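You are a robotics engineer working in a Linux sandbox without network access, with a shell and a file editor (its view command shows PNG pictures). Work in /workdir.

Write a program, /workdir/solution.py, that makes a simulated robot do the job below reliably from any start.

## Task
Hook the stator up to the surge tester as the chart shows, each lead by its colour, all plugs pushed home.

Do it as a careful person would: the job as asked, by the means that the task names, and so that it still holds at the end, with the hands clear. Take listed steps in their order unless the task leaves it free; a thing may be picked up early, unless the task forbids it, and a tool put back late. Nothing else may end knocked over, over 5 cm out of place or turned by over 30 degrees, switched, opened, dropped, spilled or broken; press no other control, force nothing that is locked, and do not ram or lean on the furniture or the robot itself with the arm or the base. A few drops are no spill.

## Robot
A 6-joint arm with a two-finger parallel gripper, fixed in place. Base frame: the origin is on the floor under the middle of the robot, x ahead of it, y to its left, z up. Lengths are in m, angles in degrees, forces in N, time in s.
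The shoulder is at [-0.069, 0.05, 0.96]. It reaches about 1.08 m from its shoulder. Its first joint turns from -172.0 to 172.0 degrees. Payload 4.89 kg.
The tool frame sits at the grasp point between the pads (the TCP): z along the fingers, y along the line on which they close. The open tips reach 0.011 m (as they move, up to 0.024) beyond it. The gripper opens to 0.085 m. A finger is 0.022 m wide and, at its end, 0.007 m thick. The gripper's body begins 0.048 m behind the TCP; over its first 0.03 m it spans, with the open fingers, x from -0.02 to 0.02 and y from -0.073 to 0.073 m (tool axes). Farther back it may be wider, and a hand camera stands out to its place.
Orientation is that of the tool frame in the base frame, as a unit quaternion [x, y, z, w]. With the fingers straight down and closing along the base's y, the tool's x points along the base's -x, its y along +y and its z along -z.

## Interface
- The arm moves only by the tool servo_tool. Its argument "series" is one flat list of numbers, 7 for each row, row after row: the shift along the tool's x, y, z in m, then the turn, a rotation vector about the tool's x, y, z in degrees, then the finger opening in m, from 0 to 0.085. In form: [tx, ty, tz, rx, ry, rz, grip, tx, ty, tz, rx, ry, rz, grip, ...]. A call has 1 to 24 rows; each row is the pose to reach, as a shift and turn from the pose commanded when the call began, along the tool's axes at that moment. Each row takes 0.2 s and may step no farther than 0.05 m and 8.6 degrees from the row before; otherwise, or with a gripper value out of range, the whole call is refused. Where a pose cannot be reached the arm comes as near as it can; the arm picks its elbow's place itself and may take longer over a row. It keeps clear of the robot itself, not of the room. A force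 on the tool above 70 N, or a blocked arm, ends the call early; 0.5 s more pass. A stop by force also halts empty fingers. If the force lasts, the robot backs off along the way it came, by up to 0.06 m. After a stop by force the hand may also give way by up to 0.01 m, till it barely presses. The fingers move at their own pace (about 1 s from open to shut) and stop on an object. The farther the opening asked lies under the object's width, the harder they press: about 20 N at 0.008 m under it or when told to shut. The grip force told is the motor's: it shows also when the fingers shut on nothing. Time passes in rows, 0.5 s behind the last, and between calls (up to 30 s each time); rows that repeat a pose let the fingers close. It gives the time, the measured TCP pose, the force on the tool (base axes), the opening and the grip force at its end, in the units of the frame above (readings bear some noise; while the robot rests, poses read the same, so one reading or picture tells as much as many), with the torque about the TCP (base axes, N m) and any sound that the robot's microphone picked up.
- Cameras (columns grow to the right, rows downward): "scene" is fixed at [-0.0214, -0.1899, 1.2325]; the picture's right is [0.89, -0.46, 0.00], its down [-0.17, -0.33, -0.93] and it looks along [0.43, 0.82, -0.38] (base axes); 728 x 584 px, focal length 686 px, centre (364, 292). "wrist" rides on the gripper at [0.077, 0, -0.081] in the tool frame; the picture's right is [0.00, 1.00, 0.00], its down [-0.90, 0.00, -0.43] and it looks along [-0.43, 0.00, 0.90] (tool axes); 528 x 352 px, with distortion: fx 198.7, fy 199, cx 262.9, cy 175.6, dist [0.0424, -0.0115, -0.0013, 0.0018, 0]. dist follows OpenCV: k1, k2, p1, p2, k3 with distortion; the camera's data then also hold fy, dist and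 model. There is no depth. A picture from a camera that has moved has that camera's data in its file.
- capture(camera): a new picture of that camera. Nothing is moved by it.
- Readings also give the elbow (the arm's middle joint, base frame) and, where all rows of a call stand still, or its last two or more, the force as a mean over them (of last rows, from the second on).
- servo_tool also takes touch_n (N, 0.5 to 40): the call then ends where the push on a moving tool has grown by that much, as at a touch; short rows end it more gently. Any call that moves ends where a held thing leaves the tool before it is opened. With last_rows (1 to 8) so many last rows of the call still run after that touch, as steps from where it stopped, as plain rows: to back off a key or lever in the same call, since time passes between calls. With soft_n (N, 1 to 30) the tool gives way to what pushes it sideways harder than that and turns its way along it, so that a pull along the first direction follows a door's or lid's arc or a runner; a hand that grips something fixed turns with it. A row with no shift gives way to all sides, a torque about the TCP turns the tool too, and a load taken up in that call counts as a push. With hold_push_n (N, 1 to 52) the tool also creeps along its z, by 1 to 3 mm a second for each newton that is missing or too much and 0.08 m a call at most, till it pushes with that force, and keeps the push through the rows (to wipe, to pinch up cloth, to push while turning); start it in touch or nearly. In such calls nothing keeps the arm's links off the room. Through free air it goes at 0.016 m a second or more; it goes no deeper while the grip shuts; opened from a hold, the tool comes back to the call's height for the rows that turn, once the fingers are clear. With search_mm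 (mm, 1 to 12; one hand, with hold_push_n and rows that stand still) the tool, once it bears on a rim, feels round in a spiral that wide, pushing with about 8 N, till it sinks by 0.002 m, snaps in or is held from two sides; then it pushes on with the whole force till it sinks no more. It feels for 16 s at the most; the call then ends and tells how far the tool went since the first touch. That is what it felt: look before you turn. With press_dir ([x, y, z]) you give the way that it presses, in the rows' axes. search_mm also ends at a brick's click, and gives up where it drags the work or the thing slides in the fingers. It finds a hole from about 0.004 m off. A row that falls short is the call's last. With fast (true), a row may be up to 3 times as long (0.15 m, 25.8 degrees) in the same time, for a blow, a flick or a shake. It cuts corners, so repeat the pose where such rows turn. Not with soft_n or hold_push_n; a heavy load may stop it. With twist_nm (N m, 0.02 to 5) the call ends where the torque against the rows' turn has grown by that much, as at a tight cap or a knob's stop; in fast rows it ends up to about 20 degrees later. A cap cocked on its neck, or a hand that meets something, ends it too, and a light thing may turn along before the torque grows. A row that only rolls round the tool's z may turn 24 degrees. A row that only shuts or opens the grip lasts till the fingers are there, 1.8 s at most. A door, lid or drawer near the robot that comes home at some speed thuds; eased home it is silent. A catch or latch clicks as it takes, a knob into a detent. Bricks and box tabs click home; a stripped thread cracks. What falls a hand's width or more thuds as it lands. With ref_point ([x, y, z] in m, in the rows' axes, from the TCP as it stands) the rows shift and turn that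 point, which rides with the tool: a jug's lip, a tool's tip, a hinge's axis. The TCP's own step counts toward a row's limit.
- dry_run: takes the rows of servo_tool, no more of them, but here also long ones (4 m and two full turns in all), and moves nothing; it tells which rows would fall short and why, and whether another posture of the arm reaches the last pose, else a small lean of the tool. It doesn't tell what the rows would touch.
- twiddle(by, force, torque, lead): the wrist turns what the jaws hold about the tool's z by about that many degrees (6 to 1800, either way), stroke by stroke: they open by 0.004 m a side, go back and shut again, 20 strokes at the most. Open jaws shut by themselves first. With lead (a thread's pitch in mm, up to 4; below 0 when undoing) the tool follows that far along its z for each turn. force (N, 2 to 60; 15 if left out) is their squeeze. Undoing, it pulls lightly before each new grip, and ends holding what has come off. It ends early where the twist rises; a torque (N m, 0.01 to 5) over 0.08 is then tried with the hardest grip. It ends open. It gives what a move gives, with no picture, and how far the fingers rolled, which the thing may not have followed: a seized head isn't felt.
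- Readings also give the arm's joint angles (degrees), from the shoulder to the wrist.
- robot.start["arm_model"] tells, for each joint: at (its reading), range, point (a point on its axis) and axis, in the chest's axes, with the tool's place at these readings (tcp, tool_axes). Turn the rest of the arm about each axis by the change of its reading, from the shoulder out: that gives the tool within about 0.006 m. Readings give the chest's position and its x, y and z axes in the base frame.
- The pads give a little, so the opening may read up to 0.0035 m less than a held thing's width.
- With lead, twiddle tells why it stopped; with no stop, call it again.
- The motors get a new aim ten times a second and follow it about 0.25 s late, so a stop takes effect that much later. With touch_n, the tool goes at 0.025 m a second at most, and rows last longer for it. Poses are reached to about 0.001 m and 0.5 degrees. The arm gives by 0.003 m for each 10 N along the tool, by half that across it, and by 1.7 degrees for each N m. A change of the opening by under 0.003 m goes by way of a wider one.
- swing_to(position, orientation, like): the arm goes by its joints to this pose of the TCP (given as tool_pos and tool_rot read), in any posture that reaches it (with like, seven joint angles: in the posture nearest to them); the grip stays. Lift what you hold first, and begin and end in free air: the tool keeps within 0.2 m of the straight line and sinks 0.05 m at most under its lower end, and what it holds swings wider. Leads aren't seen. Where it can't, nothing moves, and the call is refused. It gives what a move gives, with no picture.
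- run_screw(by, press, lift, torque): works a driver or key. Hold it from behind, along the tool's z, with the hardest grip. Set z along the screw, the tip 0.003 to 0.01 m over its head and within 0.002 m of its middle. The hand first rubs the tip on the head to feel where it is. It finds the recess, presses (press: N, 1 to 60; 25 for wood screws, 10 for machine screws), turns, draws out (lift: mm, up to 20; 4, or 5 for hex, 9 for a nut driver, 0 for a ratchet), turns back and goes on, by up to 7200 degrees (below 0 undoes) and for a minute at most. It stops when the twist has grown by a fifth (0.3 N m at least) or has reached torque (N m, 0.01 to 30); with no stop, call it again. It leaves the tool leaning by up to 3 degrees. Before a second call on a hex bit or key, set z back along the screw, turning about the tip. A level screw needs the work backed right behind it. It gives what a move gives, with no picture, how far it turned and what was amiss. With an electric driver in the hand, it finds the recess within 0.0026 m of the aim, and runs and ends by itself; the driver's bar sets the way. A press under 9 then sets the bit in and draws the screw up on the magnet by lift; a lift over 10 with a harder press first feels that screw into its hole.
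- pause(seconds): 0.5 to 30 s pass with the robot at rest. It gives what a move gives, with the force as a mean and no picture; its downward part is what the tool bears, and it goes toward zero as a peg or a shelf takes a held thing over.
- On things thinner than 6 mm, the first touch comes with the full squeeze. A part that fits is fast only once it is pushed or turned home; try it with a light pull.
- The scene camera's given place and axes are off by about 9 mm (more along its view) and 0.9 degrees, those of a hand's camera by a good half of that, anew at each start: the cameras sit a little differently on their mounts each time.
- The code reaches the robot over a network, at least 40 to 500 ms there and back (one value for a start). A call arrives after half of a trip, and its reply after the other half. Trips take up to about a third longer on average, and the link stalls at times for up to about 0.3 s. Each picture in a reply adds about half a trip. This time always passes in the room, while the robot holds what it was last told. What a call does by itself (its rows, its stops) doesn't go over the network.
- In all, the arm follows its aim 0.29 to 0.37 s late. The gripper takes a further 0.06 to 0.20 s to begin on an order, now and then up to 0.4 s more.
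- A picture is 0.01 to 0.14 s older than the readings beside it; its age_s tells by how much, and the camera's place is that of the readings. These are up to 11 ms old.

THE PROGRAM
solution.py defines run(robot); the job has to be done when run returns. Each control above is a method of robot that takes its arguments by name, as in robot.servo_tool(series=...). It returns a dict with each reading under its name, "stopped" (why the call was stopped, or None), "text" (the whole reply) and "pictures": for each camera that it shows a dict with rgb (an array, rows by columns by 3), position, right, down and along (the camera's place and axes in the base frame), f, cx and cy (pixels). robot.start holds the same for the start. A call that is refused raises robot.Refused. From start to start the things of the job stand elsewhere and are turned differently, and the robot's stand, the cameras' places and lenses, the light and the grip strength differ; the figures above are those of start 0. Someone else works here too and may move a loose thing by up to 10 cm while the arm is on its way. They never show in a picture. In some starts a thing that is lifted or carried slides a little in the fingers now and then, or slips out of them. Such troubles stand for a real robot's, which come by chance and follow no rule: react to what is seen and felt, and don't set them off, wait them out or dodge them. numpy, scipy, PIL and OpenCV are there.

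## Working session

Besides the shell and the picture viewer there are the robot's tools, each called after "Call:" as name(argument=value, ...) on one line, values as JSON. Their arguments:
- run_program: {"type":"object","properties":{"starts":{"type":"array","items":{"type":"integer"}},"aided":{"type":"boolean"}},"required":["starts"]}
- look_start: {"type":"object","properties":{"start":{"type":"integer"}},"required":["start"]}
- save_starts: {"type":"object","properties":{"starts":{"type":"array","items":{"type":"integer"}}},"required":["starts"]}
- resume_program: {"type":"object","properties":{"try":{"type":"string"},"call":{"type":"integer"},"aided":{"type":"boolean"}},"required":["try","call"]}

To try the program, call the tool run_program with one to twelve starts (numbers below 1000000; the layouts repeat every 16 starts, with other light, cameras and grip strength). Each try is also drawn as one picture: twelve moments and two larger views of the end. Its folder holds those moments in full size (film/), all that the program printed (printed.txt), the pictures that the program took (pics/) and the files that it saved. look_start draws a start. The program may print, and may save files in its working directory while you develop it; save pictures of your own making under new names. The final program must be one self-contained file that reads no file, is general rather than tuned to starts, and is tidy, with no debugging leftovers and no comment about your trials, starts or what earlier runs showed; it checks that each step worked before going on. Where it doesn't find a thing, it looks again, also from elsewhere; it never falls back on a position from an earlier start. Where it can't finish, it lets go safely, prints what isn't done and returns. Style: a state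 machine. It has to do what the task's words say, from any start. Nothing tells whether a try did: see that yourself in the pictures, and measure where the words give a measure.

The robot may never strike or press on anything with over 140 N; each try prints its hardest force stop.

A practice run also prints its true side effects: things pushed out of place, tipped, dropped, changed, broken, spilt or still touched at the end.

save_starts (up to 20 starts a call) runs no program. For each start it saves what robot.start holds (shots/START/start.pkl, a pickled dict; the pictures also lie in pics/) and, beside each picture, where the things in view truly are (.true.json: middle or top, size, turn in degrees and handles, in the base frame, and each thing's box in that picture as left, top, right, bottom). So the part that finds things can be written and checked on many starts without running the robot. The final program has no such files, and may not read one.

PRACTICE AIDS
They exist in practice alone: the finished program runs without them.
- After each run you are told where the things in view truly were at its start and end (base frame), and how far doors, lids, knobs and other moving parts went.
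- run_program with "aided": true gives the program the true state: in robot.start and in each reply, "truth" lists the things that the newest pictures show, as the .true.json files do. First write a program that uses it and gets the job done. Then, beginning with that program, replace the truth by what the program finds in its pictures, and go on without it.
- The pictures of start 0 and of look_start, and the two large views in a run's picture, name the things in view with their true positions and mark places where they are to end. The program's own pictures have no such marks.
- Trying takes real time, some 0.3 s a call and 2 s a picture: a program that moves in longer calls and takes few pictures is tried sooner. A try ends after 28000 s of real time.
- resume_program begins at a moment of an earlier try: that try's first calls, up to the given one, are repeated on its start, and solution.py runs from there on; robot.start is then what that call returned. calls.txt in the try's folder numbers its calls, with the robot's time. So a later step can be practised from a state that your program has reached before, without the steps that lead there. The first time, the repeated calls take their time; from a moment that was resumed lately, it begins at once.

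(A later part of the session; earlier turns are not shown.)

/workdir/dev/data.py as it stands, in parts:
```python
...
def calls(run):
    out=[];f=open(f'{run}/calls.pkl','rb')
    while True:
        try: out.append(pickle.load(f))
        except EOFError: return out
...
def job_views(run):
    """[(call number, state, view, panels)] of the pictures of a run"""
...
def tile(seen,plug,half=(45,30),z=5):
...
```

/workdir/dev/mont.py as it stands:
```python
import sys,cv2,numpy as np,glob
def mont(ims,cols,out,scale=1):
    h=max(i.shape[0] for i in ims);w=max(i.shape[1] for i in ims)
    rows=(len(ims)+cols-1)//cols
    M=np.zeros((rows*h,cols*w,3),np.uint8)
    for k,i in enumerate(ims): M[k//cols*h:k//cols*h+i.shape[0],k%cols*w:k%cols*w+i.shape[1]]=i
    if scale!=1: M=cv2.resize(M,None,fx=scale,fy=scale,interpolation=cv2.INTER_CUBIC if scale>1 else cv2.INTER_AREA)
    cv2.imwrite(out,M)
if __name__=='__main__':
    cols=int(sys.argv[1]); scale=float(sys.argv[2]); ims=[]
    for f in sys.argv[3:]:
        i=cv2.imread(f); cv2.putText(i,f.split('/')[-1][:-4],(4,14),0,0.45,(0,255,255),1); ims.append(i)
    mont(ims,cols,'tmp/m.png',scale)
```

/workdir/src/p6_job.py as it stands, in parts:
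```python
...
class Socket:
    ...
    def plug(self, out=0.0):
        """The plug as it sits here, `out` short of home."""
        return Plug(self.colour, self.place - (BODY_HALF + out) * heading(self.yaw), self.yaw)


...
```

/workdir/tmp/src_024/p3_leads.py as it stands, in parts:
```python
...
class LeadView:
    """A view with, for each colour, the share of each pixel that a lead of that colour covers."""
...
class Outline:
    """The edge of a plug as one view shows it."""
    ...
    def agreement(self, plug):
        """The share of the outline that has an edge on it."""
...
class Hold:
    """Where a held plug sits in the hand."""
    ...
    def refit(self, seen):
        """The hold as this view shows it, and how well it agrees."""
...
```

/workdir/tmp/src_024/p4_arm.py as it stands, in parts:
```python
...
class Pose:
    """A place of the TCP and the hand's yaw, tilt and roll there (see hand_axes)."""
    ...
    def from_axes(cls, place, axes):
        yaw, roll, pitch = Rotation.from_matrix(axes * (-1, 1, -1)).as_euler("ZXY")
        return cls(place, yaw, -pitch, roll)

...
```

```bash
cd /workdir && sed -n 308,448p src/p6_job.py
```

```text
            panel.learn_labels(sightings)
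        return self.scan

    def scan(self):
        """Map the bench before the boxes and find the loose plugs."""
        front, yaw = self.plan.front, self.plan.yaw
        middle = front - 0.17 * heading(yaw) + 0.31 * UP + 0.6 * self.sidestep("plugs", yaw)
        cameras = sorted((middle + side * left_of(yaw) for side in (-0.24, 0.24)),
                         key=lambda camera: np.linalg.norm(camera - self.arm.pose.place))
        views = [self.look_from(camera, yaw, rad(-8)) for camera in (cameras[0], middle, cameras[1])]
        self.overview = bench = self.map_of(views, front - 0.1 * heading(yaw), 0.52)
        if self.plan.edge is None:
            self.plan.edge = bench.front_edge(front, yaw)
            bench.cut_off(self.plan.edge_distance(bench.grid) < 0)
        self.loose = {colour: self.loose_plugs(bench, colour)[:len(self.open_sockets(colour))] for colour in COLOURS}
        clutter = bench.clutter([plug for plugs in self.loose.values() for plug in plugs])
        clutter = clutter[np.abs((clutter - front) @ left_of(yaw)) > PANEL_WIDTH + 0.02]
        self.plan.clutter = KDTree(clutter[:, :2]) if len(clutter) else None
        if self.pinned() and self.goes["peel"] < MOST_PEELS:
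            return self.free_lead
        for socket in self.seated if self.rounds else ():
            for other in self.open_sockets(socket.colour):
                self.socket, missing = socket, not self.loose[socket.colour]
                if (missing or other.times_put_off > 2) and self.may_retry("fetch", 3 if missing else 1):
                    return self.fetch
        return self.choose

    def pinned(self):
        """The (plug, panel) whose cable runs under that box: the lead least far under first, by its deeper end."""
        found = [(end, panel) for plugs in self.loose.values() for plug, panel in product(plugs, self.panels)
                 if (self.plan.is_raised(panel) or plug.colour in self.snagged) and (end := self.free_end(plug, panel))]
        depths = {plug: panel.local(plug.cable[-1])[0] + 0.1 * panel.local(plug.place)[0] for plug, panel in found}

        def order(entry):
            deepest = max(depth for plug, depth in depths.items() if plug.colour == entry[0].colour)
            doubtful = bool(self.snagged) and entry[0].colour not in self.snagged
            return self.goes[self.end_of(*entry)] // 3, doubtful, deepest, -depths[entry[0]]

        return sorted(found, key=order)

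    def free_end(self, plug, panel):
        """The plug with its cable as far as the foot of a box; None if the cable does not run there."""
        distances, anchor = panel.distance(plug.cable), self.anchor(plug.colour)
        end = Plug(plug.colour, plug.place, plug.yaw)
        if len(distances) < 85 and distances[-1] < 0.02:
            end.cable = plug.cable
        elif distances[:85].min() < 0.009:
            end.cable = plug.cable[:np.argmax(distances < 0.009) + 2]
        else:
            return None
        is_own_plug = anchor is not None and len(end.cable) > 60 and np.linalg.norm(end.cable[-1] - anchor) < 0.08
        return None if is_own_plug else end

    @staticmethod
    def end_of(plug, panel):
        """A name for one end of a pinned lead."""
        return f"{plug.colour} {'left' if panel.local(plug.place)[1] > 0 else 'right'}"

    def socket_for(self, plug):
        """The left plug of a lead goes to the left socket, the right one to the right."""
        across = left_of(self.plan.yaw)
        sockets = sorted(self.open_sockets(plug.colour), key=lambda socket: socket.place @ across)
        pair = sorted(self.loose[plug.colour], key=lambda other: other.place @ across)
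        if len(pair) == len(sockets):
            return sockets[pair.index(plug)]
        return min(sockets, key=lambda socket: np.linalg.norm(socket.place - plug.place))

    def choose(self):
        """Take next the plug that lies nearest the boxes, unless that would swing its fellow off the bench."""
        def order(plug):
            before = (self.plan.front - plug.place) @ heading(self.plan.yaw)
            return (min(self.plan.box_distance(plug.place), 0.1) + 0.2 * self.plan.box_distance(plug.along(-0.1))
                    + 0.5 * before)

        if self.proud:
            return self.reseat
        plugs = [plug for plugs in self.loose.values() for plug in plugs if self.socket_for(plug) not in self.put_off]
        if not plugs:
            return self.check
        self.snagged.clear()
        self.plug = min(plugs, key=order)
        outer = min((plug for plug in plugs if plug.colour == self.plug.colour),
                    key=lambda plug: self.plan.edge_distance(plug.place))
        if self.plan.edge_distance(outer.place) < 0.045:
            self.plug = outer
        self.socket = self.socket_for(self.plug)
        return self.inspect

    def postpone(self):
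        """Leave the chosen socket till other plugs are out of the way."""
        self.put_off.append(self.socket)
        self.socket.times_put_off += 1
        return self.choose

    def inspect(self):
        """Look at the chosen plug from close above and a little aside, and decide how to get it."""
        plug = self.plug
        if not self.may_retry("inspect", 16):
            return self.postpone
        above = at_height(plug.along(-0.05), BENCH_Z + 0.17)
        cameras = sorted((above + side * left_of(plug.yaw) for side in (-0.06, 0.06)),
                         key=lambda camera: camera @ heading(self.plan.yaw))
        view = self.look_at(plug.place, [Pose.with_camera_at(camera, plug.yaw, rad(-4)) for camera in cameras], 0.03)
        moved = self.find_again(self.map_of([view], plug.along(-0.02), 0.2))
        if moved is None:
            if not self.may_retry("find", 4):
                return self.postpone
            return self.inspect if self.socket.goes["find"] % 2 and self.map_around_plug() else self.find_panels
        if moved > 0.06:
            return self.inspect
        plug, bench = self.plug, self.close_up
        self.pinch = self.plan.grasp(plug, bench)
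        if self.pinch is None:
            return self.draw_out if self.plan.box_distance(plug.place) < 0.1 else self.tow
        over_it = bench.read(bench.others(plug.colour), laid(patch(range(-10, 12), (0,)), plug.place, plug.yaw))
        return self.tow if over_it.max() > 0.7 and self.may_retry("uncover", 2) else self.grasp

    # ------------------------------------------------------------ getting hold of a plug

    def free_lead(self):
        """Choose an end of a pinned lead to peel; where the hand has no room at it, draw it into the open first."""
        self.goes["peel"] += 1
        for plug, panel in self.pinned():
            self.goes[self.end_of(plug, panel)] += 1
            self.plug, self.pinch = plug, self.plan.peel(plug, panel, self.overview, self.tried_spots)
            if self.pinch:
                return self.peel
            hook = self.plan.hook(plug, self.overview, self.tried_spots, pinned=True)
            if hook:
                self.draw(hook)
                return self.scan
        return self.choose

    def peel(self):
        """Peel a lead out from under a box that stands on it."""
        arm, pinch = self.arm, self.pinch
        self.tried_spots.append(pinch.pose.place)
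        if self.pinch_cable(pinch):
            start, clear, end = pinch.way
            arm.nudge((start.place[2] - arm.pose.place[2]) * UP, 0.005, touch_n=8)
            if self.haul(clear.place, pinch.most_pull):
```

```bash
cd /workdir && cat src/p4_arm.py && ls -d */ && ls runs 2>/dev/null | tail -5; ls tries 2>/dev/null | tail -5
```

```text
# ---------------------------------------------------------------- the arm

class Pose:
    """A place of the TCP and the hand's yaw, tilt and roll there (see hand_axes)."""

    def __init__(self, place, yaw, tilt=0.0, roll=0.0):
        self.place, self.yaw, self.tilt, self.roll = np.array(place, float), yaw, tilt, roll
        self.axes = hand_axes(yaw, tilt, roll)

    @classmethod
    def from_axes(cls, place, axes):
        yaw, roll, pitch = Rotation.from_matrix(axes * (-1, 1, -1)).as_euler("ZXY")
        return cls(place, yaw, -pitch, roll)

    @classmethod
    def with_camera_at(cls, camera, yaw, tilt=0.0, roll=0.0):
        return cls(camera - hand_axes(yaw, tilt, roll) @ CAMERA_MOUNT, yaw, tilt, roll)

    def shifted(self, shift):
        return Pose(self.place + shift, self.yaw, self.tilt, self.roll)

    def raised_to(self, z):
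        return self.shifted(max(z - self.place[2], 0.0) * UP)

    def carry(self, points):
        """Points of the tool frame in the base frame."""
        return points @ self.axes.T + self.place


class Arm:
    """Moves, readings and pictures. Places are counted as the hand camera's data count them."""

    def __init__(self, robot):
        self.robot, self.model = robot, robot.start["arm_model"]
        self.chest = np.array(robot.start["chest position"])
        self.mount, self.offset = np.zeros(6), np.zeros(3)
        self.reply, self.sounds = robot.start, []
        self._read(robot.start)
        self.offset = robot.start["pictures"]["wrist"]["position"] - self.pose.carry(CAMERA_MOUNT)
        self._read(robot.start)
        self.grip = min(self.opening, 0.085)

    def _read(self, reply):
        self.pose = Pose.from_axes(reply["tool_pos"] + self.offset, Rotation.from_quat(reply["tool_rot"]).as_matrix())
        self.opening = reply["grip_width"]
        self.force = np.array(reply.get("mean force", reply["force"]))
        self.joints = rad(reply["joint angles"])
        if reply.get("heard"):
            self.sounds.append(str(reply["heard"]))

    def heard(self, sound):
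        return any(sound in noise for noise in self.sounds)

    def _servo(self, rows, **options):
        """Run rows of (shift, turn) in the tool's axes; tells whether they all ran."""
        series = [float(value) for shift, rotvec in rows for value in (*shift, *np.degrees(rotvec), self.grip)]
        self.reply = self.robot.servo_tool(series=series, **options)
        self._read(self.reply)
        return not self.reply["stopped"]

    def follow(self, goals, stride=0.04, **options):
        """Go straight from goal to goal; tells whether the last one was reached."""
        steps = []
        for start, goal in zip([self.pose] + goals, goals):
            steps += self.steps(start, goal, stride)
        base = self.pose
        for first in range(0, len(steps), 22):
            part = steps[first:first + 22]
            rows = [(base.axes.T @ (pose.place - base.place), turn_between(base.axes, pose.axes)) for pose in part]
            base = part[-1]
            if not self._servo(rows, **options) or np.linalg.norm(self.pose.place - base.place) > 0.012:
                return False
        return True

    def swing(self, goal):
        """Go to a pose in free air by the joints, where the straight way is barred."""
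        joints = self.joints_at(goal)
        like = {} if joints is None else {"like": np.degrees(joints).tolist()}
        try:
            self.reply = self.robot.swing_to(position=(goal.place - self.offset).tolist(),
                                             orientation=Rotation.from_matrix(goal.axes).as_quat().tolist(), **like)
        except self.robot.Refused:
            return False
        self._read(self.reply)
        return not self.reply["stopped"]

    def settle(self, goal, **options):
        """Go to a goal and take out what the arm falls short by."""
        for _ in range(3):
            if not self.follow([goal], 0.02, **options):
                return False
            if np.linalg.norm(self.pose.place - goal.place) < 0.0006:
                break
        return True

    def nudge(self, shift, stride=0.01, rest=0, **options):
        """Shift the commanded pose, whatever the tool bears on, then stand still for `rest` rows."""
        local = self.pose.axes.T @ shift
        count = min(int(np.linalg.norm(shift) / stride) + 1, 24 - rest)
        parts = list(np.arange(1, count + 1) / count) + [1.0] * rest
        return self._servo([(local * part, np.zeros(3)) for part in parts], **options)

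        self.grip = opening
        self.nudge(np.zeros(3), rest=2)

    def look(self):
        """A view from the hand camera."""
        picture = self.robot.capture(camera="wrist")["pictures"]["wrist"]
        view = View(picture, self.mount, opening=self.opening)
        view.tool = self.pose.axes, view.told_place - self.pose.axes @ CAMERA_MOUNT
        return view

    def _forward(self, joints):
        """The tool's axes and place at these joint angles, and how each joint moves it."""
        rotation, shift, lines = np.eye(3), self.chest.copy(), []
        for angle, point, axis in zip(joints - rad(self.model["at"]), self.model["point"], self.model["axis"]):
            lines.append((rotation @ point + shift, rotation @ axis))
            step = turn(np.multiply(axis, angle))
            rotation, shift = rotation @ step, shift + rotation @ (point - step @ point)
        place = rotation @ self.model["tcp"] + shift
        points, axes = np.array(lines).transpose(1, 0, 2)
        jacobian = np.hstack([np.cross(axes, place - points), 0.3 * axes]).T
        return rotation @ np.array(self.model["tool_axes"]).T, place, jacobian

    def joints_at(self, pose):
        """The joint angles for a pose in the working posture, or None if it is out of reach or near a joint's end."""
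        bearing = np.arctan2(pose.place[1], pose.place[0]) - 0.2
        joints = np.r_[bearing, rad([25, 0, 90, 115, 90]), bearing - pose.yaw]
        low, high = rad(self.model["range"]).T + rad([[4, 4, 0, 14, 4, 4, 4], [-4, -4, 0, -4, -4, -4, -4]])
        for _ in range(25):
            axes, place, jacobian = self._forward(joints)
            error = np.r_[pose.place - place, 0.3 * axes @ turn_between(axes, pose.axes)]
            if np.linalg.norm(error) < 0.0005:
                joints[6] = wrap(joints[6])
                return joints if low[6] <= joints[6] <= high[6] else None
            change = jacobian.T @ np.linalg.solve(jacobian @ jacobian.T + 1e-4 * np.eye(6), error)
            joints += change * min(1, 0.5 / np.abs(change).max())
            joints[:6] = np.clip(joints[:6], low[:6], high[:6])
        return None

    def reaches(self, pose):
        return self.joints_at(pose) is not None

    def steps(self, start, goal, stride):
        """Poses on the straight way from start to goal, turning the way round that the last joint allows."""
        yaw_change = wrap(goal.yaw - start.yaw)
        if abs(yaw_change) > rad(8) or np.linalg.norm(goal.place - start.place) > 0.1:
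            first = self.joints if start is self.pose else self.joints_at(start)
            last = self.joints_at(goal)
            if first is not None and last is not None:
                about = (last[0] - last[6]) - (first[0] - first[6])
                yaw_change = about + wrap(yaw_change - about)
        angles = np.array([yaw_change, goal.tilt - start.tilt, goal.roll - start.roll])
        shift = goal.place - start.place
        count = int(max(np.linalg.norm(shift) / stride, np.abs(angles).sum() / rad(8))) + 1
        return [Pose(start.place + shift * part, *((start.yaw, start.tilt, start.roll) + angles * part))
                for part in np.arange(1, count + 1) / count]
dev/
pics/
runs/
shots/
src/
start0/
tmp/
026_start133
026_start134
026_start135
026_start136
026_start137
```

```bash
cd /workdir && cat src/p3_leads.py
```

```text
# ---------------------------------------------------------------- leads and plugs in pictures

FULL_TINT = {"red": 0.4, "yellow": 0.28, "green": 0.16, "blue": 0.2}
REST_Z = BENCH_Z + BODY_RADIUS
MAP_STEP = 0.001


def cylinder_points(back, front, back_radius, front_radius):
    """The two rims of a piece of a plug whose axis is x."""
    around = np.linspace(0, 2 * np.pi, 16, endpoint=False)
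    return np.vstack([np.column_stack([np.full(16, x), radius * np.cos(around), radius * np.sin(around)])
                      for x, radius in ((back, back_radius), (front, front_radius))])


PLUG_BODY = cylinder_points(-BODY_HALF, BODY_HALF, 0.0062, 0.0062)
PLUG_BOOT = cylinder_points(-BODY_HALF - BOOT_LENGTH, -BODY_HALF, 0.003, 0.0043)
PLUG_PIN = cylinder_points(BODY_HALF, BODY_HALF + PIN_LENGTH, 0.0022, 0.0022)
PLUG_TAIL = cylinder_points(-0.04, -BODY_HALF - BOOT_LENGTH, 0.004, 0.003)


class Plug:
    """The middle of a plug's body, and the yaw and the upward pitch of its pin."""

    def __init__(self, colour, place, yaw, pitch=0.0):
        self.colour, self.place, self.yaw, self.pitch = colour, np.array(place, float), yaw, pitch
        self.axis = np.cos(pitch) * heading(yaw) + np.sin(pitch) * UP
        self.cable = None

    def carry(self, points):
        side = left_of(self.yaw)
        return points @ np.array([self.axis, side, np.cross(self.axis, side)]) + self.place

    def along(self, distance):
        return self.place + distance * self.axis


def inside_outline(pixels, corners):
    """How many pixels deep each pixel lies in the convex hull of some corners."""
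    hull = corners[cv2.convexHull(corners.astype(np.float32), returnPoints=False)[:, 0]]
    edges = np.roll(hull, -1, 0) - hull
    normals = np.column_stack([-edges[:, 1], edges[:, 0]]) / np.maximum(np.hypot(*edges.T), 1e-9)[:, None]
    return (pixels @ normals.T - np.sum(hull * normals, 1)).min(1)


class LeadView:
    """A view with, for each colour, the share of each pixel that a lead of that colour covers."""

    def __init__(self, view, panels, hand_margin=2):
        self.view = view
        self.boxes = np.zeros(view.rgb.shape[:2], np.uint8)
        for panel in panels:
            for corners in panel.outlines():
                pixels = view.project(corners[(corners - view.place) @ view.axes[:, 2] > 0.01])
                if len(pixels):
                    cv2.fillConvexPoly(self.boxes, cv2.convexHull(np.round(pixels).astype(np.int32)), 1)
        self.boxes = cv2.dilate(self.boxes, disc(1)) > 0
        self.hand = view.hand_mask(hand_margin)
        self.open = ~(self.boxes | self.hand)
        rgb = cv2.GaussianBlur(view.rgb, (0, 0), 0.6)
        ground = self._bench_colour(rgb)
        hue, strength = tint(rgb, ground)
        self.bare = cv2.medianBlur((strength < 0.035).astype(np.uint8), 3).astype(np.float32)
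        bright_enough = np.clip((rgb.max(2) - 12) / 12, 0, 1)
        self.cover = {}
        for colour, (middle, spread) in HUES.items():
            off = np.abs((hue - middle + 180) % 360 - 180)
            share = np.clip((strength - 0.02) / (FULL_TINT[colour] - 0.02), 0, 1)
            self.cover[colour] = (share * np.clip((spread + 5 - off) / 10, 0, 1) * bright_enough).astype(np.float32)
        self.cover["black"] = self._black_cover(rgb, ground, strength * np.cos(rad(hue - 15)))

    def _black_cover(self, rgb, ground, warmth):
        """Black is what is darker than the bench around it, and neither a coloured lead nor the fringe of one."""
        coloured = cv2.dilate((np.max(list(self.cover.values()), 0) > 0.45).astype(np.uint8), disc(1)) > 0
        red, blue = rgb[..., 0], rgb[..., 2]
        undecided = np.indices(blue.shape).sum(0) % 2 * 255
        reach = int(0.026 * self.view.focal[0] / max(self.view.place[2] - BENCH_Z, 0.1))
        local = cv2.medianBlur(np.where(self.open & ~coloured, blue, undecided).astype(np.uint8), 2 * reach + 1)
        darkness = 1 - blue / np.maximum(local, 1) + 3 * np.clip(warmth, -0.1, 0.06)
        fringe = np.clip((red / np.maximum(local * ground[0] / ground[2], 1) - 0.85) / 0.15, 0, 1)
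        return (np.clip((darkness - 0.1) / 0.5, 0, 1) * (1 - fringe) * ~coloured).astype(np.float32)

    def _bench_colour(self, rgb):
        """The commonest colour among the open pixels that look steeply down."""
        rows, columns = np.nonzero(self.open[::4, ::4])
        rays = self.view.rays(np.column_stack([columns, rows]) * 4)
        steep = np.argsort(rays[:, 2] / np.linalg.norm(rays, axis=1))[:len(rays) * 2 // 3]
        colours = rgb[rows[steep] * 4, columns[steep] * 4]
        bluish = colours[:, 2] > 0.93 * colours[:, 1]
        strength = tint(colours, np.median(colours[bluish] if bluish.any() else colours, 0))[1]
        return np.median(colours[strength <= np.median(strength)], 0)

    def others(self, colour):
        return np.max([cover for name, cover in self.cover.items() if name != colour], 0)


class BenchMap:
    """The leads on the bench around a place, seen from above; each spot from the view that sees it most steeply."""

    def __init__(self, lead_views, middle, half_size):
        count = int(half_size / MAP_STEP)
        self.views = lead_views
        self.corner = at_height(middle, BENCH_Z + 0.005) - (count * MAP_STEP, count * MAP_STEP, 0)
        cells = np.indices((2 * count + 1,) * 2).transpose(1, 2, 0) * MAP_STEP
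        grid = self.corner + np.dstack([cells, np.zeros(cells.shape[:2])])
        steepest = np.full(grid.shape[:2], 0.45)
        self.bare = np.zeros(grid.shape[:2], np.float32)
        self.cover = {colour: np.zeros(grid.shape[:2], np.float32) for colour in COLOURS}
        for seen in lead_views:
            pixels = seen.view.project(grid).astype(np.float32)
            to_camera = seen.view.place - grid
            steepness = to_camera[..., 2] / np.linalg.norm(to_camera, axis=2)
            better = (cv2.remap(seen.open.astype(np.float32), pixels, None, cv2.INTER_LINEAR) > 0.99) & (
                steepness > steepest)
            steepest[better] = steepness[better]
            for layer, image in [(self.bare, seen.bare)] + [(self.cover[name], seen.cover[name]) for name in COLOURS]:
                layer[better] = cv2.remap(image, pixels, None, cv2.INTER_LINEAR)[better]
        self.grid, self.unseen = grid, (steepest == 0.45).astype(np.float32)

    def cut_off(self, beyond):
        """Forget the cells that are not on the bench."""
        self.unseen[beyond] = 1.0
        for layer in (self.bare, *self.cover.values()):
            layer[beyond] = 0.0

    def clutter(self, plugs):
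        """Points under the things on the bench that are too bulky to be leads."""
        other = ((self.bare < 0.5) & (self.unseen < 0.5)).astype(np.uint8)
        for plug in plugs:
            cells = np.round((np.vstack([plug.along(BODY_HALF), plug.cable]) - self.corner)[:, 1::-1] / MAP_STEP)
            cv2.polylines(other, [cells.astype(np.int32)], False, 0, 18)
        return self.grid[::4, ::4][cv2.morphologyEx(other, cv2.MORPH_OPEN, disc(11))[::4, ::4] > 0]

    def read(self, layer, points):
        cells = np.moveaxis((points[..., :2] - self.corner[:2]) / MAP_STEP, -1, 0)
        return ndimage.map_coordinates(layer, cells.reshape(2, -1), order=1).reshape(cells.shape[1:])

    def others(self, colour):
        return np.max([cover for name, cover in self.cover.items() if name != colour], 0)

    def front_edge(self, front, yaw):
        """The bench's front edge, as its inward direction and how far along that it lies; None if it does not show."""
        aside, best = np.arange(-0.4, 0.4, 0.004)[:, None], (0.3, None)
        outs = np.arange(0.1, 0.4, 0.001)
        for inward in yaw + rad(np.arange(-25, 25.1, 0.5)):
            lines = front - outs[:, None, None] * heading(inward) + aside * left_of(inward)
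            seen = 1 - self.read(self.unseen, lines)
            bare = np.sum(self.read(self.bare, lines) * seen, 1) / np.maximum(seen.sum(1), 1)
            drop = (bare[:-4] - bare[4:]) * (seen.mean(1)[4:] > 0.3)
            if drop.max() > best[0]:
                best = drop.max(), (heading(inward), front @ heading(inward) - outs[np.argmax(drop) + 2])
        return best[1]

    def plugs(self, colour):
        """The plugs of this colour that lie in view, each with its cable, the most convincing first."""
        plugs = []
        for score, guess in self._candidates(colour)[:8]:
            if len(self.cable(guess, 0.06)) < 8:
                continue
            for seen in sorted(self.views, key=lambda seen: np.linalg.norm(seen.view.place - guess.place))[:2]:
                plug, agreement = fit_lying_plug([seen], guess)
                if score + agreement > 1.8 and np.linalg.norm(plug.place - guess.place) < 0.012:
                    plug.cable = self.cable(plug, LEAD_LENGTH - 0.02)
                    plugs.append((score + agreement + 0.002 * len(plug.cable), plug))
                    break
        return [plug for _, plug in sorted(plugs, key=lambda entry: -entry[0])]

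    def _candidates(self, colour):
        """Where a body-sized patch of this colour ends a thin line, as (score, plug), the best first."""
        cover = self.cover[colour]
        filled = np.maximum(cover, 0.6 * self.others(colour))
        thick, wide = (cv2.filter2D(cover, -1, disc(radius) / disc(radius).sum()) for radius in (5, 14))
        contrast = thick - 0.3 * wide
        peaks = np.argwhere((contrast == cv2.dilate(contrast, disc(9))) & (thick > 0.55) & (wide < 0.85))
        peaks = peaks[np.argsort(-contrast[tuple(peaks.T)])[:60]]
        yaws = rad(np.arange(0, 360, 7.5))
        axes = np.array([[heading(yaw), left_of(yaw)] for yaw in yaws])
        shifts = np.array([(along, aside) for along in np.arange(-12, 13, 2) for aside in (-2, 0, 2)]) * 0.001
        zones = [(filled, 1.0, range(-12, 13, 3), (-4, 0, 4)), (cover, -1.0, range(-14, 15, 4), (-12, 12)),
                 (cover, -0.5, (20, 24, 30, 36), (-5, 0, 5)), (filled, 0.5, (-18, -22, -26, -30, -34), (0,)),
                 (cover, -0.3, (-22, -26), (-7, 7))]
        found = []
        for peak in peaks:
            places = self.corner + np.r_[peak * MAP_STEP, 0] + shifts @ axes
            score = 0.0
            for layer, weight, alongs, asides in zones:
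                zone = np.array([(along, aside) for along in alongs for aside in asides]) * 0.001 @ axes
                score = score + weight * self.read(layer, places[:, :, None] + zone[:, None]).mean(2)
            turned, shifted = np.unravel_index(np.argmax(score), score.shape)
            plug = Plug(colour, at_height(places[turned, shifted], REST_Z), yaws[turned])
            found.append((score[turned, shifted], plug))
        plugs = []
        for score, plug in sorted(found, key=lambda entry: -entry[0]):
            if score > 0.8 and all(np.linalg.norm(plug.place - other.place) > 0.02 for _, other in plugs):
                plugs.append((score, plug))
        return plugs

    def cable(self, plug, length):
        """Points 5 mm apart along a plug's cable, from its boot on, as far as it can be followed."""
        cover = self.cover[plug.colour]
        worth = np.maximum(cover, 0.3 * self.others(plug.colour)) - 0.3
        bends = rad(np.array([0, -6, 6, -14, 14, -24, 24]))
        paths = plug.along(-BODY_HALF - BOOT_LENGTH)[None, None]
        yaws, scores = np.array([plug.yaw + np.pi]), np.zeros(1)
        best, best_score = paths[0], 0.0
        for _ in range(int(length / 0.005)):
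            yaws = (yaws[:, None] + bends).ravel()
            parents = np.repeat(np.arange(len(paths)), len(bends))
            ends = paths[parents, -1] + 0.005 * np.column_stack([np.cos(yaws), np.sin(yaws), 0 * yaws])
            scores = scores[parents] + self.read(worth, ends) - 0.8 * np.tile(bends, len(paths)) ** 2
            order = np.argsort(-scores)
            kinds = np.round(np.column_stack([ends[order, :2] / 0.003, yaws[order] / rad(12)]))
            keep = order[np.sort(np.unique(kinds, axis=0, return_index=True)[1])[:60]]
            paths = np.concatenate([paths[parents[keep]], ends[keep, None]], 1)
            yaws, scores = yaws[keep], scores[keep]
            if scores[0] > best_score:
                best, best_score = paths[0], scores[0]
            elif scores[0] < best_score - 1.5:
                break
        return best


class Outline:
    """The edge of a plug as one view shows it."""

    def __init__(self, seen, plug):
        self.seen, self.view = seen, seen.view
        if plug.colour == "black":
            grey = cv2.GaussianBlur(self.view.rgb.mean(2), (0, 0), 0.6)
            column, row = np.clip(self.view.project(plug.place), 0, self.view.size - 1).astype(int)
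            around = grey[max(row - 30, 0):row + 30, max(column - 20, 0):column + 20]
            self.image = -grey / (0.6 * np.percentile(around, 85))
        else:
            self.image = seen.cover[plug.colour]

    def _read(self, image, pixels, outside=0.0):
        return ndimage.map_coordinates(image, np.moveaxis(pixels, -1, 0)[::-1], float, 1, cval=outside)

    def rim(self, plug):
        """Points of the plug, in its own frame, that make its outline here, and the outward direction at each."""
        pieces = (PLUG_BODY, PLUG_BOOT, PLUG_PIN, PLUG_TAIL)
        corners = [self.view.project(plug.carry(piece)) for piece in pieces]
        points, normals = [], []
        for index in (0, 1):
            order = cv2.convexHull(corners[index].astype(np.float32), returnPoints=False)[:, 0]
            for start, end in zip(order, np.roll(order, -1)):
                edge = corners[index][end] - corners[index][start]
                count = int(np.hypot(*edge) / 1.5) + 1
                shares = (np.arange(count)[:, None] + 0.5) / count
                points.append(pieces[index][start] * (1 - shares) + pieces[index][end] * shares)
                normals.append(np.tile((edge[1], -edge[0], index), (count, 1)))
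        points, normals = np.vstack(points), np.vstack(normals)
        owners, normals = normals[:, 2], normals[:, :2] / np.maximum(np.hypot(*normals.T[:2]), 1e-9)[:, None]
        pixels = self.view.project(plug.carry(points))
        shown = self._read(self.seen.hand, pixels + 1.5 * normals, 1.0) < 0.3
        for index, hull in enumerate(corners):
            shown &= (owners == index) | (inside_outline(pixels, hull) < (-0.5 if index < 2 else 0.3))
        return points[shown], normals[shown]

    def slopes(self, plug, points, normals, offsets):
        """How steeply the plug's colour falls off outward, at some offsets from each outline point."""
        pixels = self.view.project(plug.carry(points))[:, None] + normals[:, None] * offsets[:, None]
        step = 0.75 * normals[:, None]
        return self._read(self.image, pixels - step) - self._read(self.image, pixels + step)

    def edges(self, plug, reach):
        """The outline points whose edge is found within `reach` pixels: points, normals, edge pixels and weights."""
        points, normals = self.rim(plug)
        offsets = np.arange(-reach, reach + 0.01, 0.25)
        slopes = self.slopes(plug, points, normals, offsets)
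        best = np.argmax(slopes * (1 - 0.4 * (offsets / reach) ** 2), 1)[:, None]
        peak = np.take_along_axis(slopes, best, 1)
        near = np.maximum(slopes - 0.6 * peak, 0) * (np.abs(offsets - offsets[best]) <= 1.5) + 1e-9
        pixels = self.view.project(plug.carry(points)) + normals * (near @ offsets / near.sum(1))[:, None]
        return points, normals, pixels, np.clip((peak[:, 0] - 0.04) / 0.12, 0, 1)

    def agreement(self, plug):
        """The share of the outline that has an edge on it."""
        points, normals = self.rim(plug)
        if len(points) < 8:
            return 0.0
        slopes = self.slopes(plug, points, normals, np.arange(-3.5, 3.6, 0.5))
        on_it = slopes[:, 5:10].max(1)
        return float(np.mean((on_it > 0.07) & (on_it > 0.75 * slopes.max(1))))


def fit_plug(lead_views, make, spread, starts=()):
    """Fit a plug's outline. `make` builds the plug from some changes, which may be about as large as `spread`.

    Returns the plug and its agreement with the worst view. `starts` are other changes worth beginning with.
    """
    outlines = [Outline(seen, make(0 * spread)) for seen in lead_views]
    rims = [outline.rim(make(0 * spread)) for outline in outlines]

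    def promise(change):
        slopes = [outline.slopes(make(change), *rim, np.array([-0.5, 0.5])) for outline, rim in zip(outlines, rims)]
        return np.sum(np.clip(np.vstack(slopes), 0, 0.25)) * (1 - 0.01 * np.linalg.norm(change / spread))

    change = max([0 * spread, *starts], key=promise) / spread
    for reach in (3.5, 2.5, 2.0):
        found = [outline.edges(make(change * spread), reach) for outline in outlines]

        def residuals(values):
            plug = make(values * spread)
            misses = [weights * np.sum((outline.view.project(plug.carry(points)) - pixels) * normals, 1) / 0.7
                      for outline, (points, normals, pixels, weights) in zip(outlines, found)]
            return np.concatenate(misses + [values])

        change = least_squares(residuals, change, loss="soft_l1", max_nfev=12).x
    plug = make(change * spread)
    return plug, min(outline.agreement(plug) for outline in outlines)


def fit_lying_plug(lead_views, guess):
    """The pose of a plug on the bench, and how well it agrees with the views. One view cannot tell its height."""
    def make(change):
        place = at_height(guess.carry(change[:3]), REST_Z + change[2])
        return Plug(guess.colour, place, guess.yaw + change[3], change[4])

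    spread = np.array([0.01, 0.01, 0.001, 0.3, 0.03] if len(lead_views) > 1 else [0.01, 0.01, 1e-5, 0.3, 1e-4])
    return fit_plug(lead_views, make, spread, [np.array([along, 0, 0, 0, 0]) for along in np.arange(-4, 5) * 0.0015])


def fit_seated_plug(seen, home):
    """How far a plug stands out from its home, and how well that agrees with the view."""
    def make(change):
        return Plug(home.colour, home.carry(change), home.yaw)

    starts = [np.array([-out, 0, 0]) for out in np.arange(0, PIN_LENGTH, 0.001)]
    plug, agreement = fit_plug([seen], make, np.array([0.01, 0.001, 1e-5]), starts)
    return (home.place - plug.place) @ home.axis, agreement


class Hold:
    """Where a held plug sits in the hand."""

    def __init__(self, plug, pose):
        self.colour, self.place, self.axis = plug.colour, (plug.place - pose.place) @ pose.axes, plug.axis @ pose.axes

    def plug(self, pose):
        axis = pose.axes @ self.axis
        return Plug(self.colour, pose.carry(self.place), np.arctan2(axis[1], axis[0]), np.arcsin(axis[2]))

    def pose_for(self, place, yaw, roll=0.0, tilt=None):
        """The hand's pose that has the plug at this place and yaw: level, unless the hand's tilt is given."""
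        tilt = np.arctan2(self.axis[2], -self.axis[0]) if tilt is None else tilt
        pose = Pose(place, yaw - np.arcsin(self.axis[1]), tilt, roll)
        return pose.shifted(-pose.axes @ self.place)

    def refit(self, seen):
        """The hold as this view shows it, and how well it agrees."""
        pose = Pose.from_axes(seen.view.tool[1], seen.view.tool[0])
        old = self.plug(pose)

        def make(change):
            return Plug(self.colour, old.carry(change[:3]), old.yaw + change[3], old.pitch + change[4])

        starts = [np.array([0, 0, rise, 0, pitch])
                  for rise in np.arange(-9, 6) * 0.001 for pitch in rad(np.arange(-24, 25, 3))]
        plug, agreement = fit_plug([seen], make, np.array([0.0015, 0.001, 0.0015, 0.02, 0.1]), starts)
        return Hold(plug, pose), agreement
```

```bash
cd /workdir && ls runs/026_start133/pics | sed -n 1,400p | tr '\n' ' ' | cut -c1-3000; cat dev/hooks.py dev/log.py | head -150; cat dev/data.py | head -60
```

```text
000_scene.json 000_scene.png 000_wrist.json 000_wrist.png 003_wrist.json 003_wrist.png 006_wrist.json 006_wrist.png 008_wrist.json 008_wrist.png 011_wrist.json 011_wrist.png 016_wrist.json 016_wrist.png 020_wrist.json 020_wrist.png 022_wrist.json 022_wrist.png 025_wrist.json 025_wrist.png 028_wrist.json 028_wrist.png 030_wrist.json 030_wrist.png 034_wrist.json 034_wrist.png 038_wrist.json 038_wrist.png 056_wrist.json 056_wrist.png 059_wrist.json 059_wrist.png 064_wrist.json 064_wrist.png 074_wrist.json 074_wrist.png 076_wrist.json 076_wrist.png 095_wrist.json 095_wrist.png 098_wrist.json 098_wrist.png 109_wrist.json 109_wrist.png 111_wrist.json 111_wrist.png 128_wrist.json 128_wrist.png 130_wrist.json 130_wrist.png 140_wrist.json 140_wrist.png 142_wrist.json 142_wrist.png 161_wrist.json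 161_wrist.png 165_wrist.json 165_wrist.png 173_wrist.json 173_wrist.png 176_wrist.json 176_wrist.png 194_wrist.json 194_wrist.png 196_wrist.json 196_wrist.png 205_wrist.json 205_wrist.png 209_wrist.json 209_wrist.png 211_wrist.json 211_wrist.png 213_wrist.json 213_wrist.png 216_wrist.json 216_wrist.png 221_wrist.json 221_wrist.png 233_wrist.json 233_wrist.png 236_wrist.json 236_wrist.png 238_wrist.json 238_wrist.png 240_wrist.json 240_wrist.png 243_wrist.json 243_wrist.png 248_wrist.json 248_wrist.png 258_wrist.json 258_wrist.png 260_wrist.json 260_wrist.png 276_wrist.json 276_wrist.png 280_wrist.json 280_wrist.png 290_wrist.json 290_wrist.png 310_wrist.json 310_wrist.png 314_wrist.json 314_wrist.png 326_wrist.json 326_wrist.png 328_wrist.json 328_wrist.png 343_wrist.json 343_wrist.png 347_wrist.json 347_wrist.png 355_wrist.json 355_wrist.png 357_wrist.json 357_wrist.png 378_wrist.json 378_wrist.png 382_wrist.json 382_wrist.png 390_wrist.json 390_wrist.png 393_wrist.json 393_wrist.png 410_wrist.json 410_wrist.png 414_wrist.json 414_wrist.png 421_wrist.json 421_wrist.png 423_wrist.json 423_wrist.png 438_wrist.json 438_wrist.png 442_wrist.json 442_wrist.png 451_wrist.json 451_wrist.png 453_wrist.json 453_wrist.png 470_wrist.json 470_wrist.png 474_wrist.json 474_wrist.png 483_wrist.json 483_wrist.png 485_wrist.json 485_wrist.png 500_wrist.json 500_wrist.png 504_wrist.json 504_wrist.png 511_wrist.json 511_wrist.png 513_wrist.json 513_wrist.png 514_wrist.json 514_wrist.png 523_wrist.json 523_wrist.png 527_wrist.json 527_wrist.png 536_wrist.json 536_wrist.png 538_wrist.json 538_wrist.png 539_wrist.json 539_wrist.png 548_wrist.json 548_wrist.png 552_wrist.json 552_wrist.png 560_wrist.json 560_wrist.png 562_wrist.json 562_wrist.png 578_wrist.json 578_wrist.png 582_wrist.json 582_wrist.png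 596_wrist.json 596_wrist.png 600_wrist.json 600_wrist.png 


# ======== development hooks
import pickle as _pk, time as _tm
class _Rec:
    def __init__(s, robot):
        s._r = robot; s.start = robot.start; s.Refused = robot.Refused; s.n = 0
        s.f = open('trace.txt', 'w'); s.p = open('calls.pkl', 'wb')
        _pk.dump((0, 'start', {}, {k: v for k, v in robot.start.items() if k != 'pictures'}), s.p)
    def note(s, *a):
        s.f.write('# ' + ' '.join(str(np.round(x, 4).tolist()) if isinstance(x, (np.ndarray, float)) else str(x) for x in a) + '\n'); s.f.flush()
    def keep(s, name, obj):
        _pk.dump((s.n, 'keep', name, obj), s.p); s.p.flush()
    def __getattr__(s, name):
        def call(**kw):
            d = getattr(s._r, name)(**kw); s.n += 1
            _pk.dump((s.n, name, kw, {k: v for k, v in d.items() if k != 'pictures'}), s.p); s.p.flush()
            if 'tool_pos' in d:
                o = {k: (np.round(v, 2).tolist() if k == 'press_dir' else v) for k, v in kw.items() if k != 'series'}
                known = ('text','truth','pictures','tool_pos','tool_rot','elbow','chest position','chest axes','time_s','joint angles','stops so far',"joints allow a turn about the tool's z of",'force','mean force','wrist_torque','grip_width','grip_force')
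                e = {k: str(v)[:(60 if k == 'stopped' else 200)] for k, v in d.items() if k not in known and v is not None and not k.startswith('stopped in')}
                s.f.write(f"{s.n} t{d['time_s']} r{len(kw.get('series', []))//7} {o or ''} p{d['tool_pos']} F{np.round(d.get('mean force', d['force']),1).tolist()} w{d['grip_width']} g{d['grip_force']} {e or ''}\n")
            else: s.f.write(f"{s.n} {name} {kw.get('camera','')}\n")
            s.f.flush()
            return d
        return call


# ======== development logging
def _fmt(x):
    if isinstance(x, Plug): return f'{x.colour}@{np.round(x.place,4).tolist()} y{np.degrees(x.yaw):.1f} p{np.degrees(x.pitch):.1f}' + (f' c{len(x.cable)}' if x.cable is not None else '')
    if isinstance(x, Hold): return f'hold{np.round(x.place*1000,1).tolist()} y{np.degrees(np.arcsin(x.axis[1])):.1f} t{np.degrees(np.arctan2(x.axis[2],-x.axis[0])):.1f}'
    if isinstance(x, Pose): return f'P{np.round(x.place,4).tolist()} y{np.degrees(x.yaw):.0f} t{np.degrees(x.tilt):.0f}'
    if isinstance(x, Pinch): return f'pinch {_fmt(x.pose)} w{x.opening*1000:.0f} cr{x.crowding:.2f}'
    if isinstance(x, (list, tuple)): return '[' + ', '.join(map(_fmt, x)) + ']'
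    if isinstance(x, (np.ndarray, float)): return str(np.round(x, 4).tolist())
    return getattr(x, '__name__', None) or str(x)
_R = [None]; _STATES = []
def _wrap(owner, name, after=None):
    f = owner[name] if isinstance(owner, dict) else getattr(owner, name, None)
    if f is None: return
    def g(*a, **k):
        r = f(*a, **k)
        if _R[0]: _R[0].note(name, '->', _fmt(after(a, r) if after else r))
        return r
    g.__name__ = name
    owner.__setitem__(name, g) if isinstance(owner, dict) else setattr(owner, name, g)
for _n in ('touch_down', 'loose_plugs', 'haul'): _wrap(Job, _n)
_wrap(Job, 'replace_plug', lambda a, r: a[1])
for _n in ('grasp', 'hook', 'cable_pinch', 'free_spot', 'way_round', 'roll_at', 'peel'): _wrap(Planner, _n)
_wrap(globals(), 'fit_seated_plug', lambda a, r: (a[1].colour,) + r)
_wrap(Job, 'press', lambda a, r: (r, a[0].hold, Hold(a[0].socket.plug(), a[0].arm.pose)))
_wrap(Hold, 'refit', lambda a, r: (a[0],) + r)
_wrap(Panel, 'is_in_place')
_wrap(globals(), 'fit_lying_plug', None) if 0 else 0
_wrap(Panel, 'fit', lambda a, r: (a[0].name, len(a[1]), r, a[0].pose))
def _state(name):
    f = getattr(Job, name)
    def g(self):
        _R[0].keep('job', dict(plug=self.plug and (self.plug.colour, self.plug.place, self.plug.yaw), socket=self.socket and self.socket.label, hold=self.hold and (self.hold.place.copy(), self.hold.axis.copy()), state=name, mount=self.arm.mount, offset=self.arm.offset, poses=[p.pose for p in self.panels], seated=[s.label for s in self.seated]))
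        _R[0].note('=====', name, self.socket.label if self.socket else '', self.socket.colour if self.socket else '', f'cpu{_tm.process_time():.0f}')
        _STATES.append(name + (':' + self.socket.label if name in ('push_home',) else ''))
        return f(self)
    g.__name__ = name
    setattr(Job, name, g)
import inspect as _ins, re as _re
for _n in 'find_bench look_around find_panels measure_panels read_chart scan choose inspect draw_out grasp tow fetch free_lead peel carry sight_socket postpone release aim push_home put_down lost start_over give_back back_off reseat check finish'.split():
    if hasattr(Job, _n): _state(_n)
def run(robot):
    _R[0] = _Rec(robot); job = _JOB(_R[0])
    try: job.run()
    finally:
        usual = 'find_bench find_panels measure_panels read_chart choose grasp carry aim finish push_home sight_socket release'.split()
        from collections import Counter
        print(len(job.seated), 'seated;', dict(Counter(s for s in _STATES if s.split(':')[0] not in usual)), 'pushes', sum(s.startswith('push') for s in _STATES), 'last', _STATES[-1])
_JOB = Job
_wrap(Job, 'judge', lambda a, r: (a[1].label, a[2]))
_wrap(BenchMap, 'front_edge'); _wrap(BenchMap, 'clutter', lambda a, r: len(r))
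_CAP = [2500]
_choose = Job.choose
def choose(self):
    return _choose(self) if self.arm.reply['time_s'] < _CAP[0] else self.finish
Job.choose = choose
import sys,os,glob,json,pickle,re
sys.path.insert(0,'/workdir/dev')
from mont import mont
_src=''.join(open(f).read() for f in sorted(glob.glob('/workdir/src/p*.py')))
exec(compile(_src,'src','exec'),globals())
np.set_printoptions(precision=4,suppress=True,linewidth=170)
def calls(run):
    out=[];f=open(f'{run}/calls.pkl','rb')
    while True:
        try: out.append(pickle.load(f))
        except EOFError: return out
def new_panels():
    return [Panel('tester',(1.0,0.6,0.17),25,0.17,0.125),Panel('stator',(0.35,1.0,0.2),45,0.19,0.075,(0.012,0.19,0.09,0.185))]
def load_view(run,n,mount,C):
    p=json.load(open(f'{run}/pics/{n:03d}_wrist.json')); p['rgb']=cv2.imread(f'{run}/pics/{n:03d}_wrist.png')[...,::-1]
    d=[c[3] for c in C if c[0]<=n and c[1]!='keep' and 'tool_rot' in c[3]][-1]
    v=View(p,mount,opening=d['grip_width']); R=Rotation.from_quat(d['tool_rot']).as_matrix()
    v.tool=R,v.told_place-R@CAMERA_MOUNT; v.n=n
    return v
def survey(run):
    C=calls(run); mount,offset,poses,middle,yaw=[c[3] for c in C if c[1]=='keep' and c[2]=='cal'][-1][:5]
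    P=new_panels()
    for p,q in zip(P,poses): p.pose=q
    ns=[int(os.path.basename(f)[:3]) for f in sorted(glob.glob(f'{run}/pics/*_wrist.png'))]
    return P,[load_view(run,n,mount,C) for n in ns],yaw,C
def true_plugs(start):
    out=[]
    for cam in ('scene','wrist'):
        for t in json.load(open(f'/workdir/shots/{start}/pics/000_{cam}.true.json'))['things']:
            if 'plug' in t['name'] and not any(np.allclose(t['centre'],o[1]) for o in out): out.append((t['name'].split()[0],np.array(t['centre'])))
    return out
SURVEYS=sorted(glob.glob('/workdir/runs/011_start*')+['/workdir/runs/009_start%d'%s for s in (17,20,24)],key=lambda r:int(r.split('start')[-1])%16)
def job_views(run):
    """[(call number, state, view, panels)] of the pictures of a run"""
    C=calls(run); fs=sorted((f for f in glob.glob(f'{run}/pics/*_wrist.png') if not os.path.basename(f).startswith('000')),key=lambda f:int(os.path.basename(f).split('_')[0]))
    caps=[i for i,c in enumerate(C) if c[1]=='capture' and c[2].get('camera')=='wrist']; out=[]
    for i,f in zip(caps[-len(fs):],fs):
        J=[c[3] for c in C[:i] if c[1]=='keep' and c[2]=='job'][-1]; P=new_panels()
        for p,q in zip(P,J['poses']): p.pose=q
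        p=json.load(open(f[:-4]+'.json')); p['rgb']=cv2.imread(f)[...,::-1]
        d=[c[3] for c in C[:i] if c[1]!='keep' and 'tool_rot' in c[3]][-1]
        v=View(p,J['mount'],opening=d['grip_width']); R=Rotation.from_quat(d['tool_rot']).as_matrix()
        v.tool=R,v.told_place-R@CAMERA_MOUNT; v.file=f; out.append((C[i][0],J['state'],v,P))
    return out
def tile(seen,plug,half=(45,30),z=5):
    v=seen.view; c=np.round(v.project(plug.place)).astype(int); r0,c0=max(c[1]-half[0],0),max(c[0]-half[1],0)
    sl=np.s_[r0:r0+2*half[0],c0:c0+2*half[1]]
    a=np.clip(v.rgb[sl][...,::-1]*150/np.percentile(v.rgb[sl],80),0,255).astype(np.uint8)
    b=np.repeat((seen.cover[plug.colour][sl]*255).astype(np.uint8)[...,None],3,2); b[seen.hand[sl]]=(80,0,0)
    out=[]
    for im in (a,b):
        im=cv2.resize(im,None,fx=z,fy=z,interpolation=cv2.INTER_NEAREST)
        for piece in (PLUG_BODY,PLUG_BOOT,PLUG_PIN):
            px=(v.project(plug.carry(piece))-(c0,r0)+0.5)*z
            cv2.polylines(im,[cv2.convexHull(np.round(px).astype(np.int32))],True,(255,0,255),1)
        out.append(im)
    return np.vstack(out)
```

```bash
cd /workdir && cat > dev/t133.py <<'E'
from data import *
run='runs/026_start133'
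C=calls(run); V=job_views(run); tiles=[]
for n,state,v,P in V:
    if state=='aim' and 450<n<540:
        J=[c[3] for c in C if c[0]<=n and c[1]=='keep' and c[2]=='job' and c[3]['state']=='aim'][-1]
        h=Hold.__new__(Hold); h.colour=J['plug'][0]; h.place,h.axis=J['hold']
        seen=LeadView(v,P,0); h2,a=h.refit(seen); pose=Pose.from_axes(v.tool[1],v.tool[0])
        print(n,h.colour,a,np.degrees(np.arctan2(h2.axis[2],-h2.axis[0])),h2.place, Outline(seen,h.plug(pose)).agreement(h.plug(pose)))
        tiles.append(np.hstack([tile(seen,h.plug(pose),z=4),tile(seen,h2.plug(pose),z=4)]))
cv2.imwrite('tmp/m.png',np.hstack(tiles))
E
dev/py dev/t133.py
```

```text
460 blue 1.0 46.11826491831537 [0.0013 0.0006 0.0266] 0.9047619047619048
484 blue 0.5925925925925926 50.25951223657448 [0.0006 0.0011 0.0241] 0.4782608695652174
507 blue 0.8 31.978806594218433 [-0.0034  0.0008  0.0217] 0.6521739130434783
```

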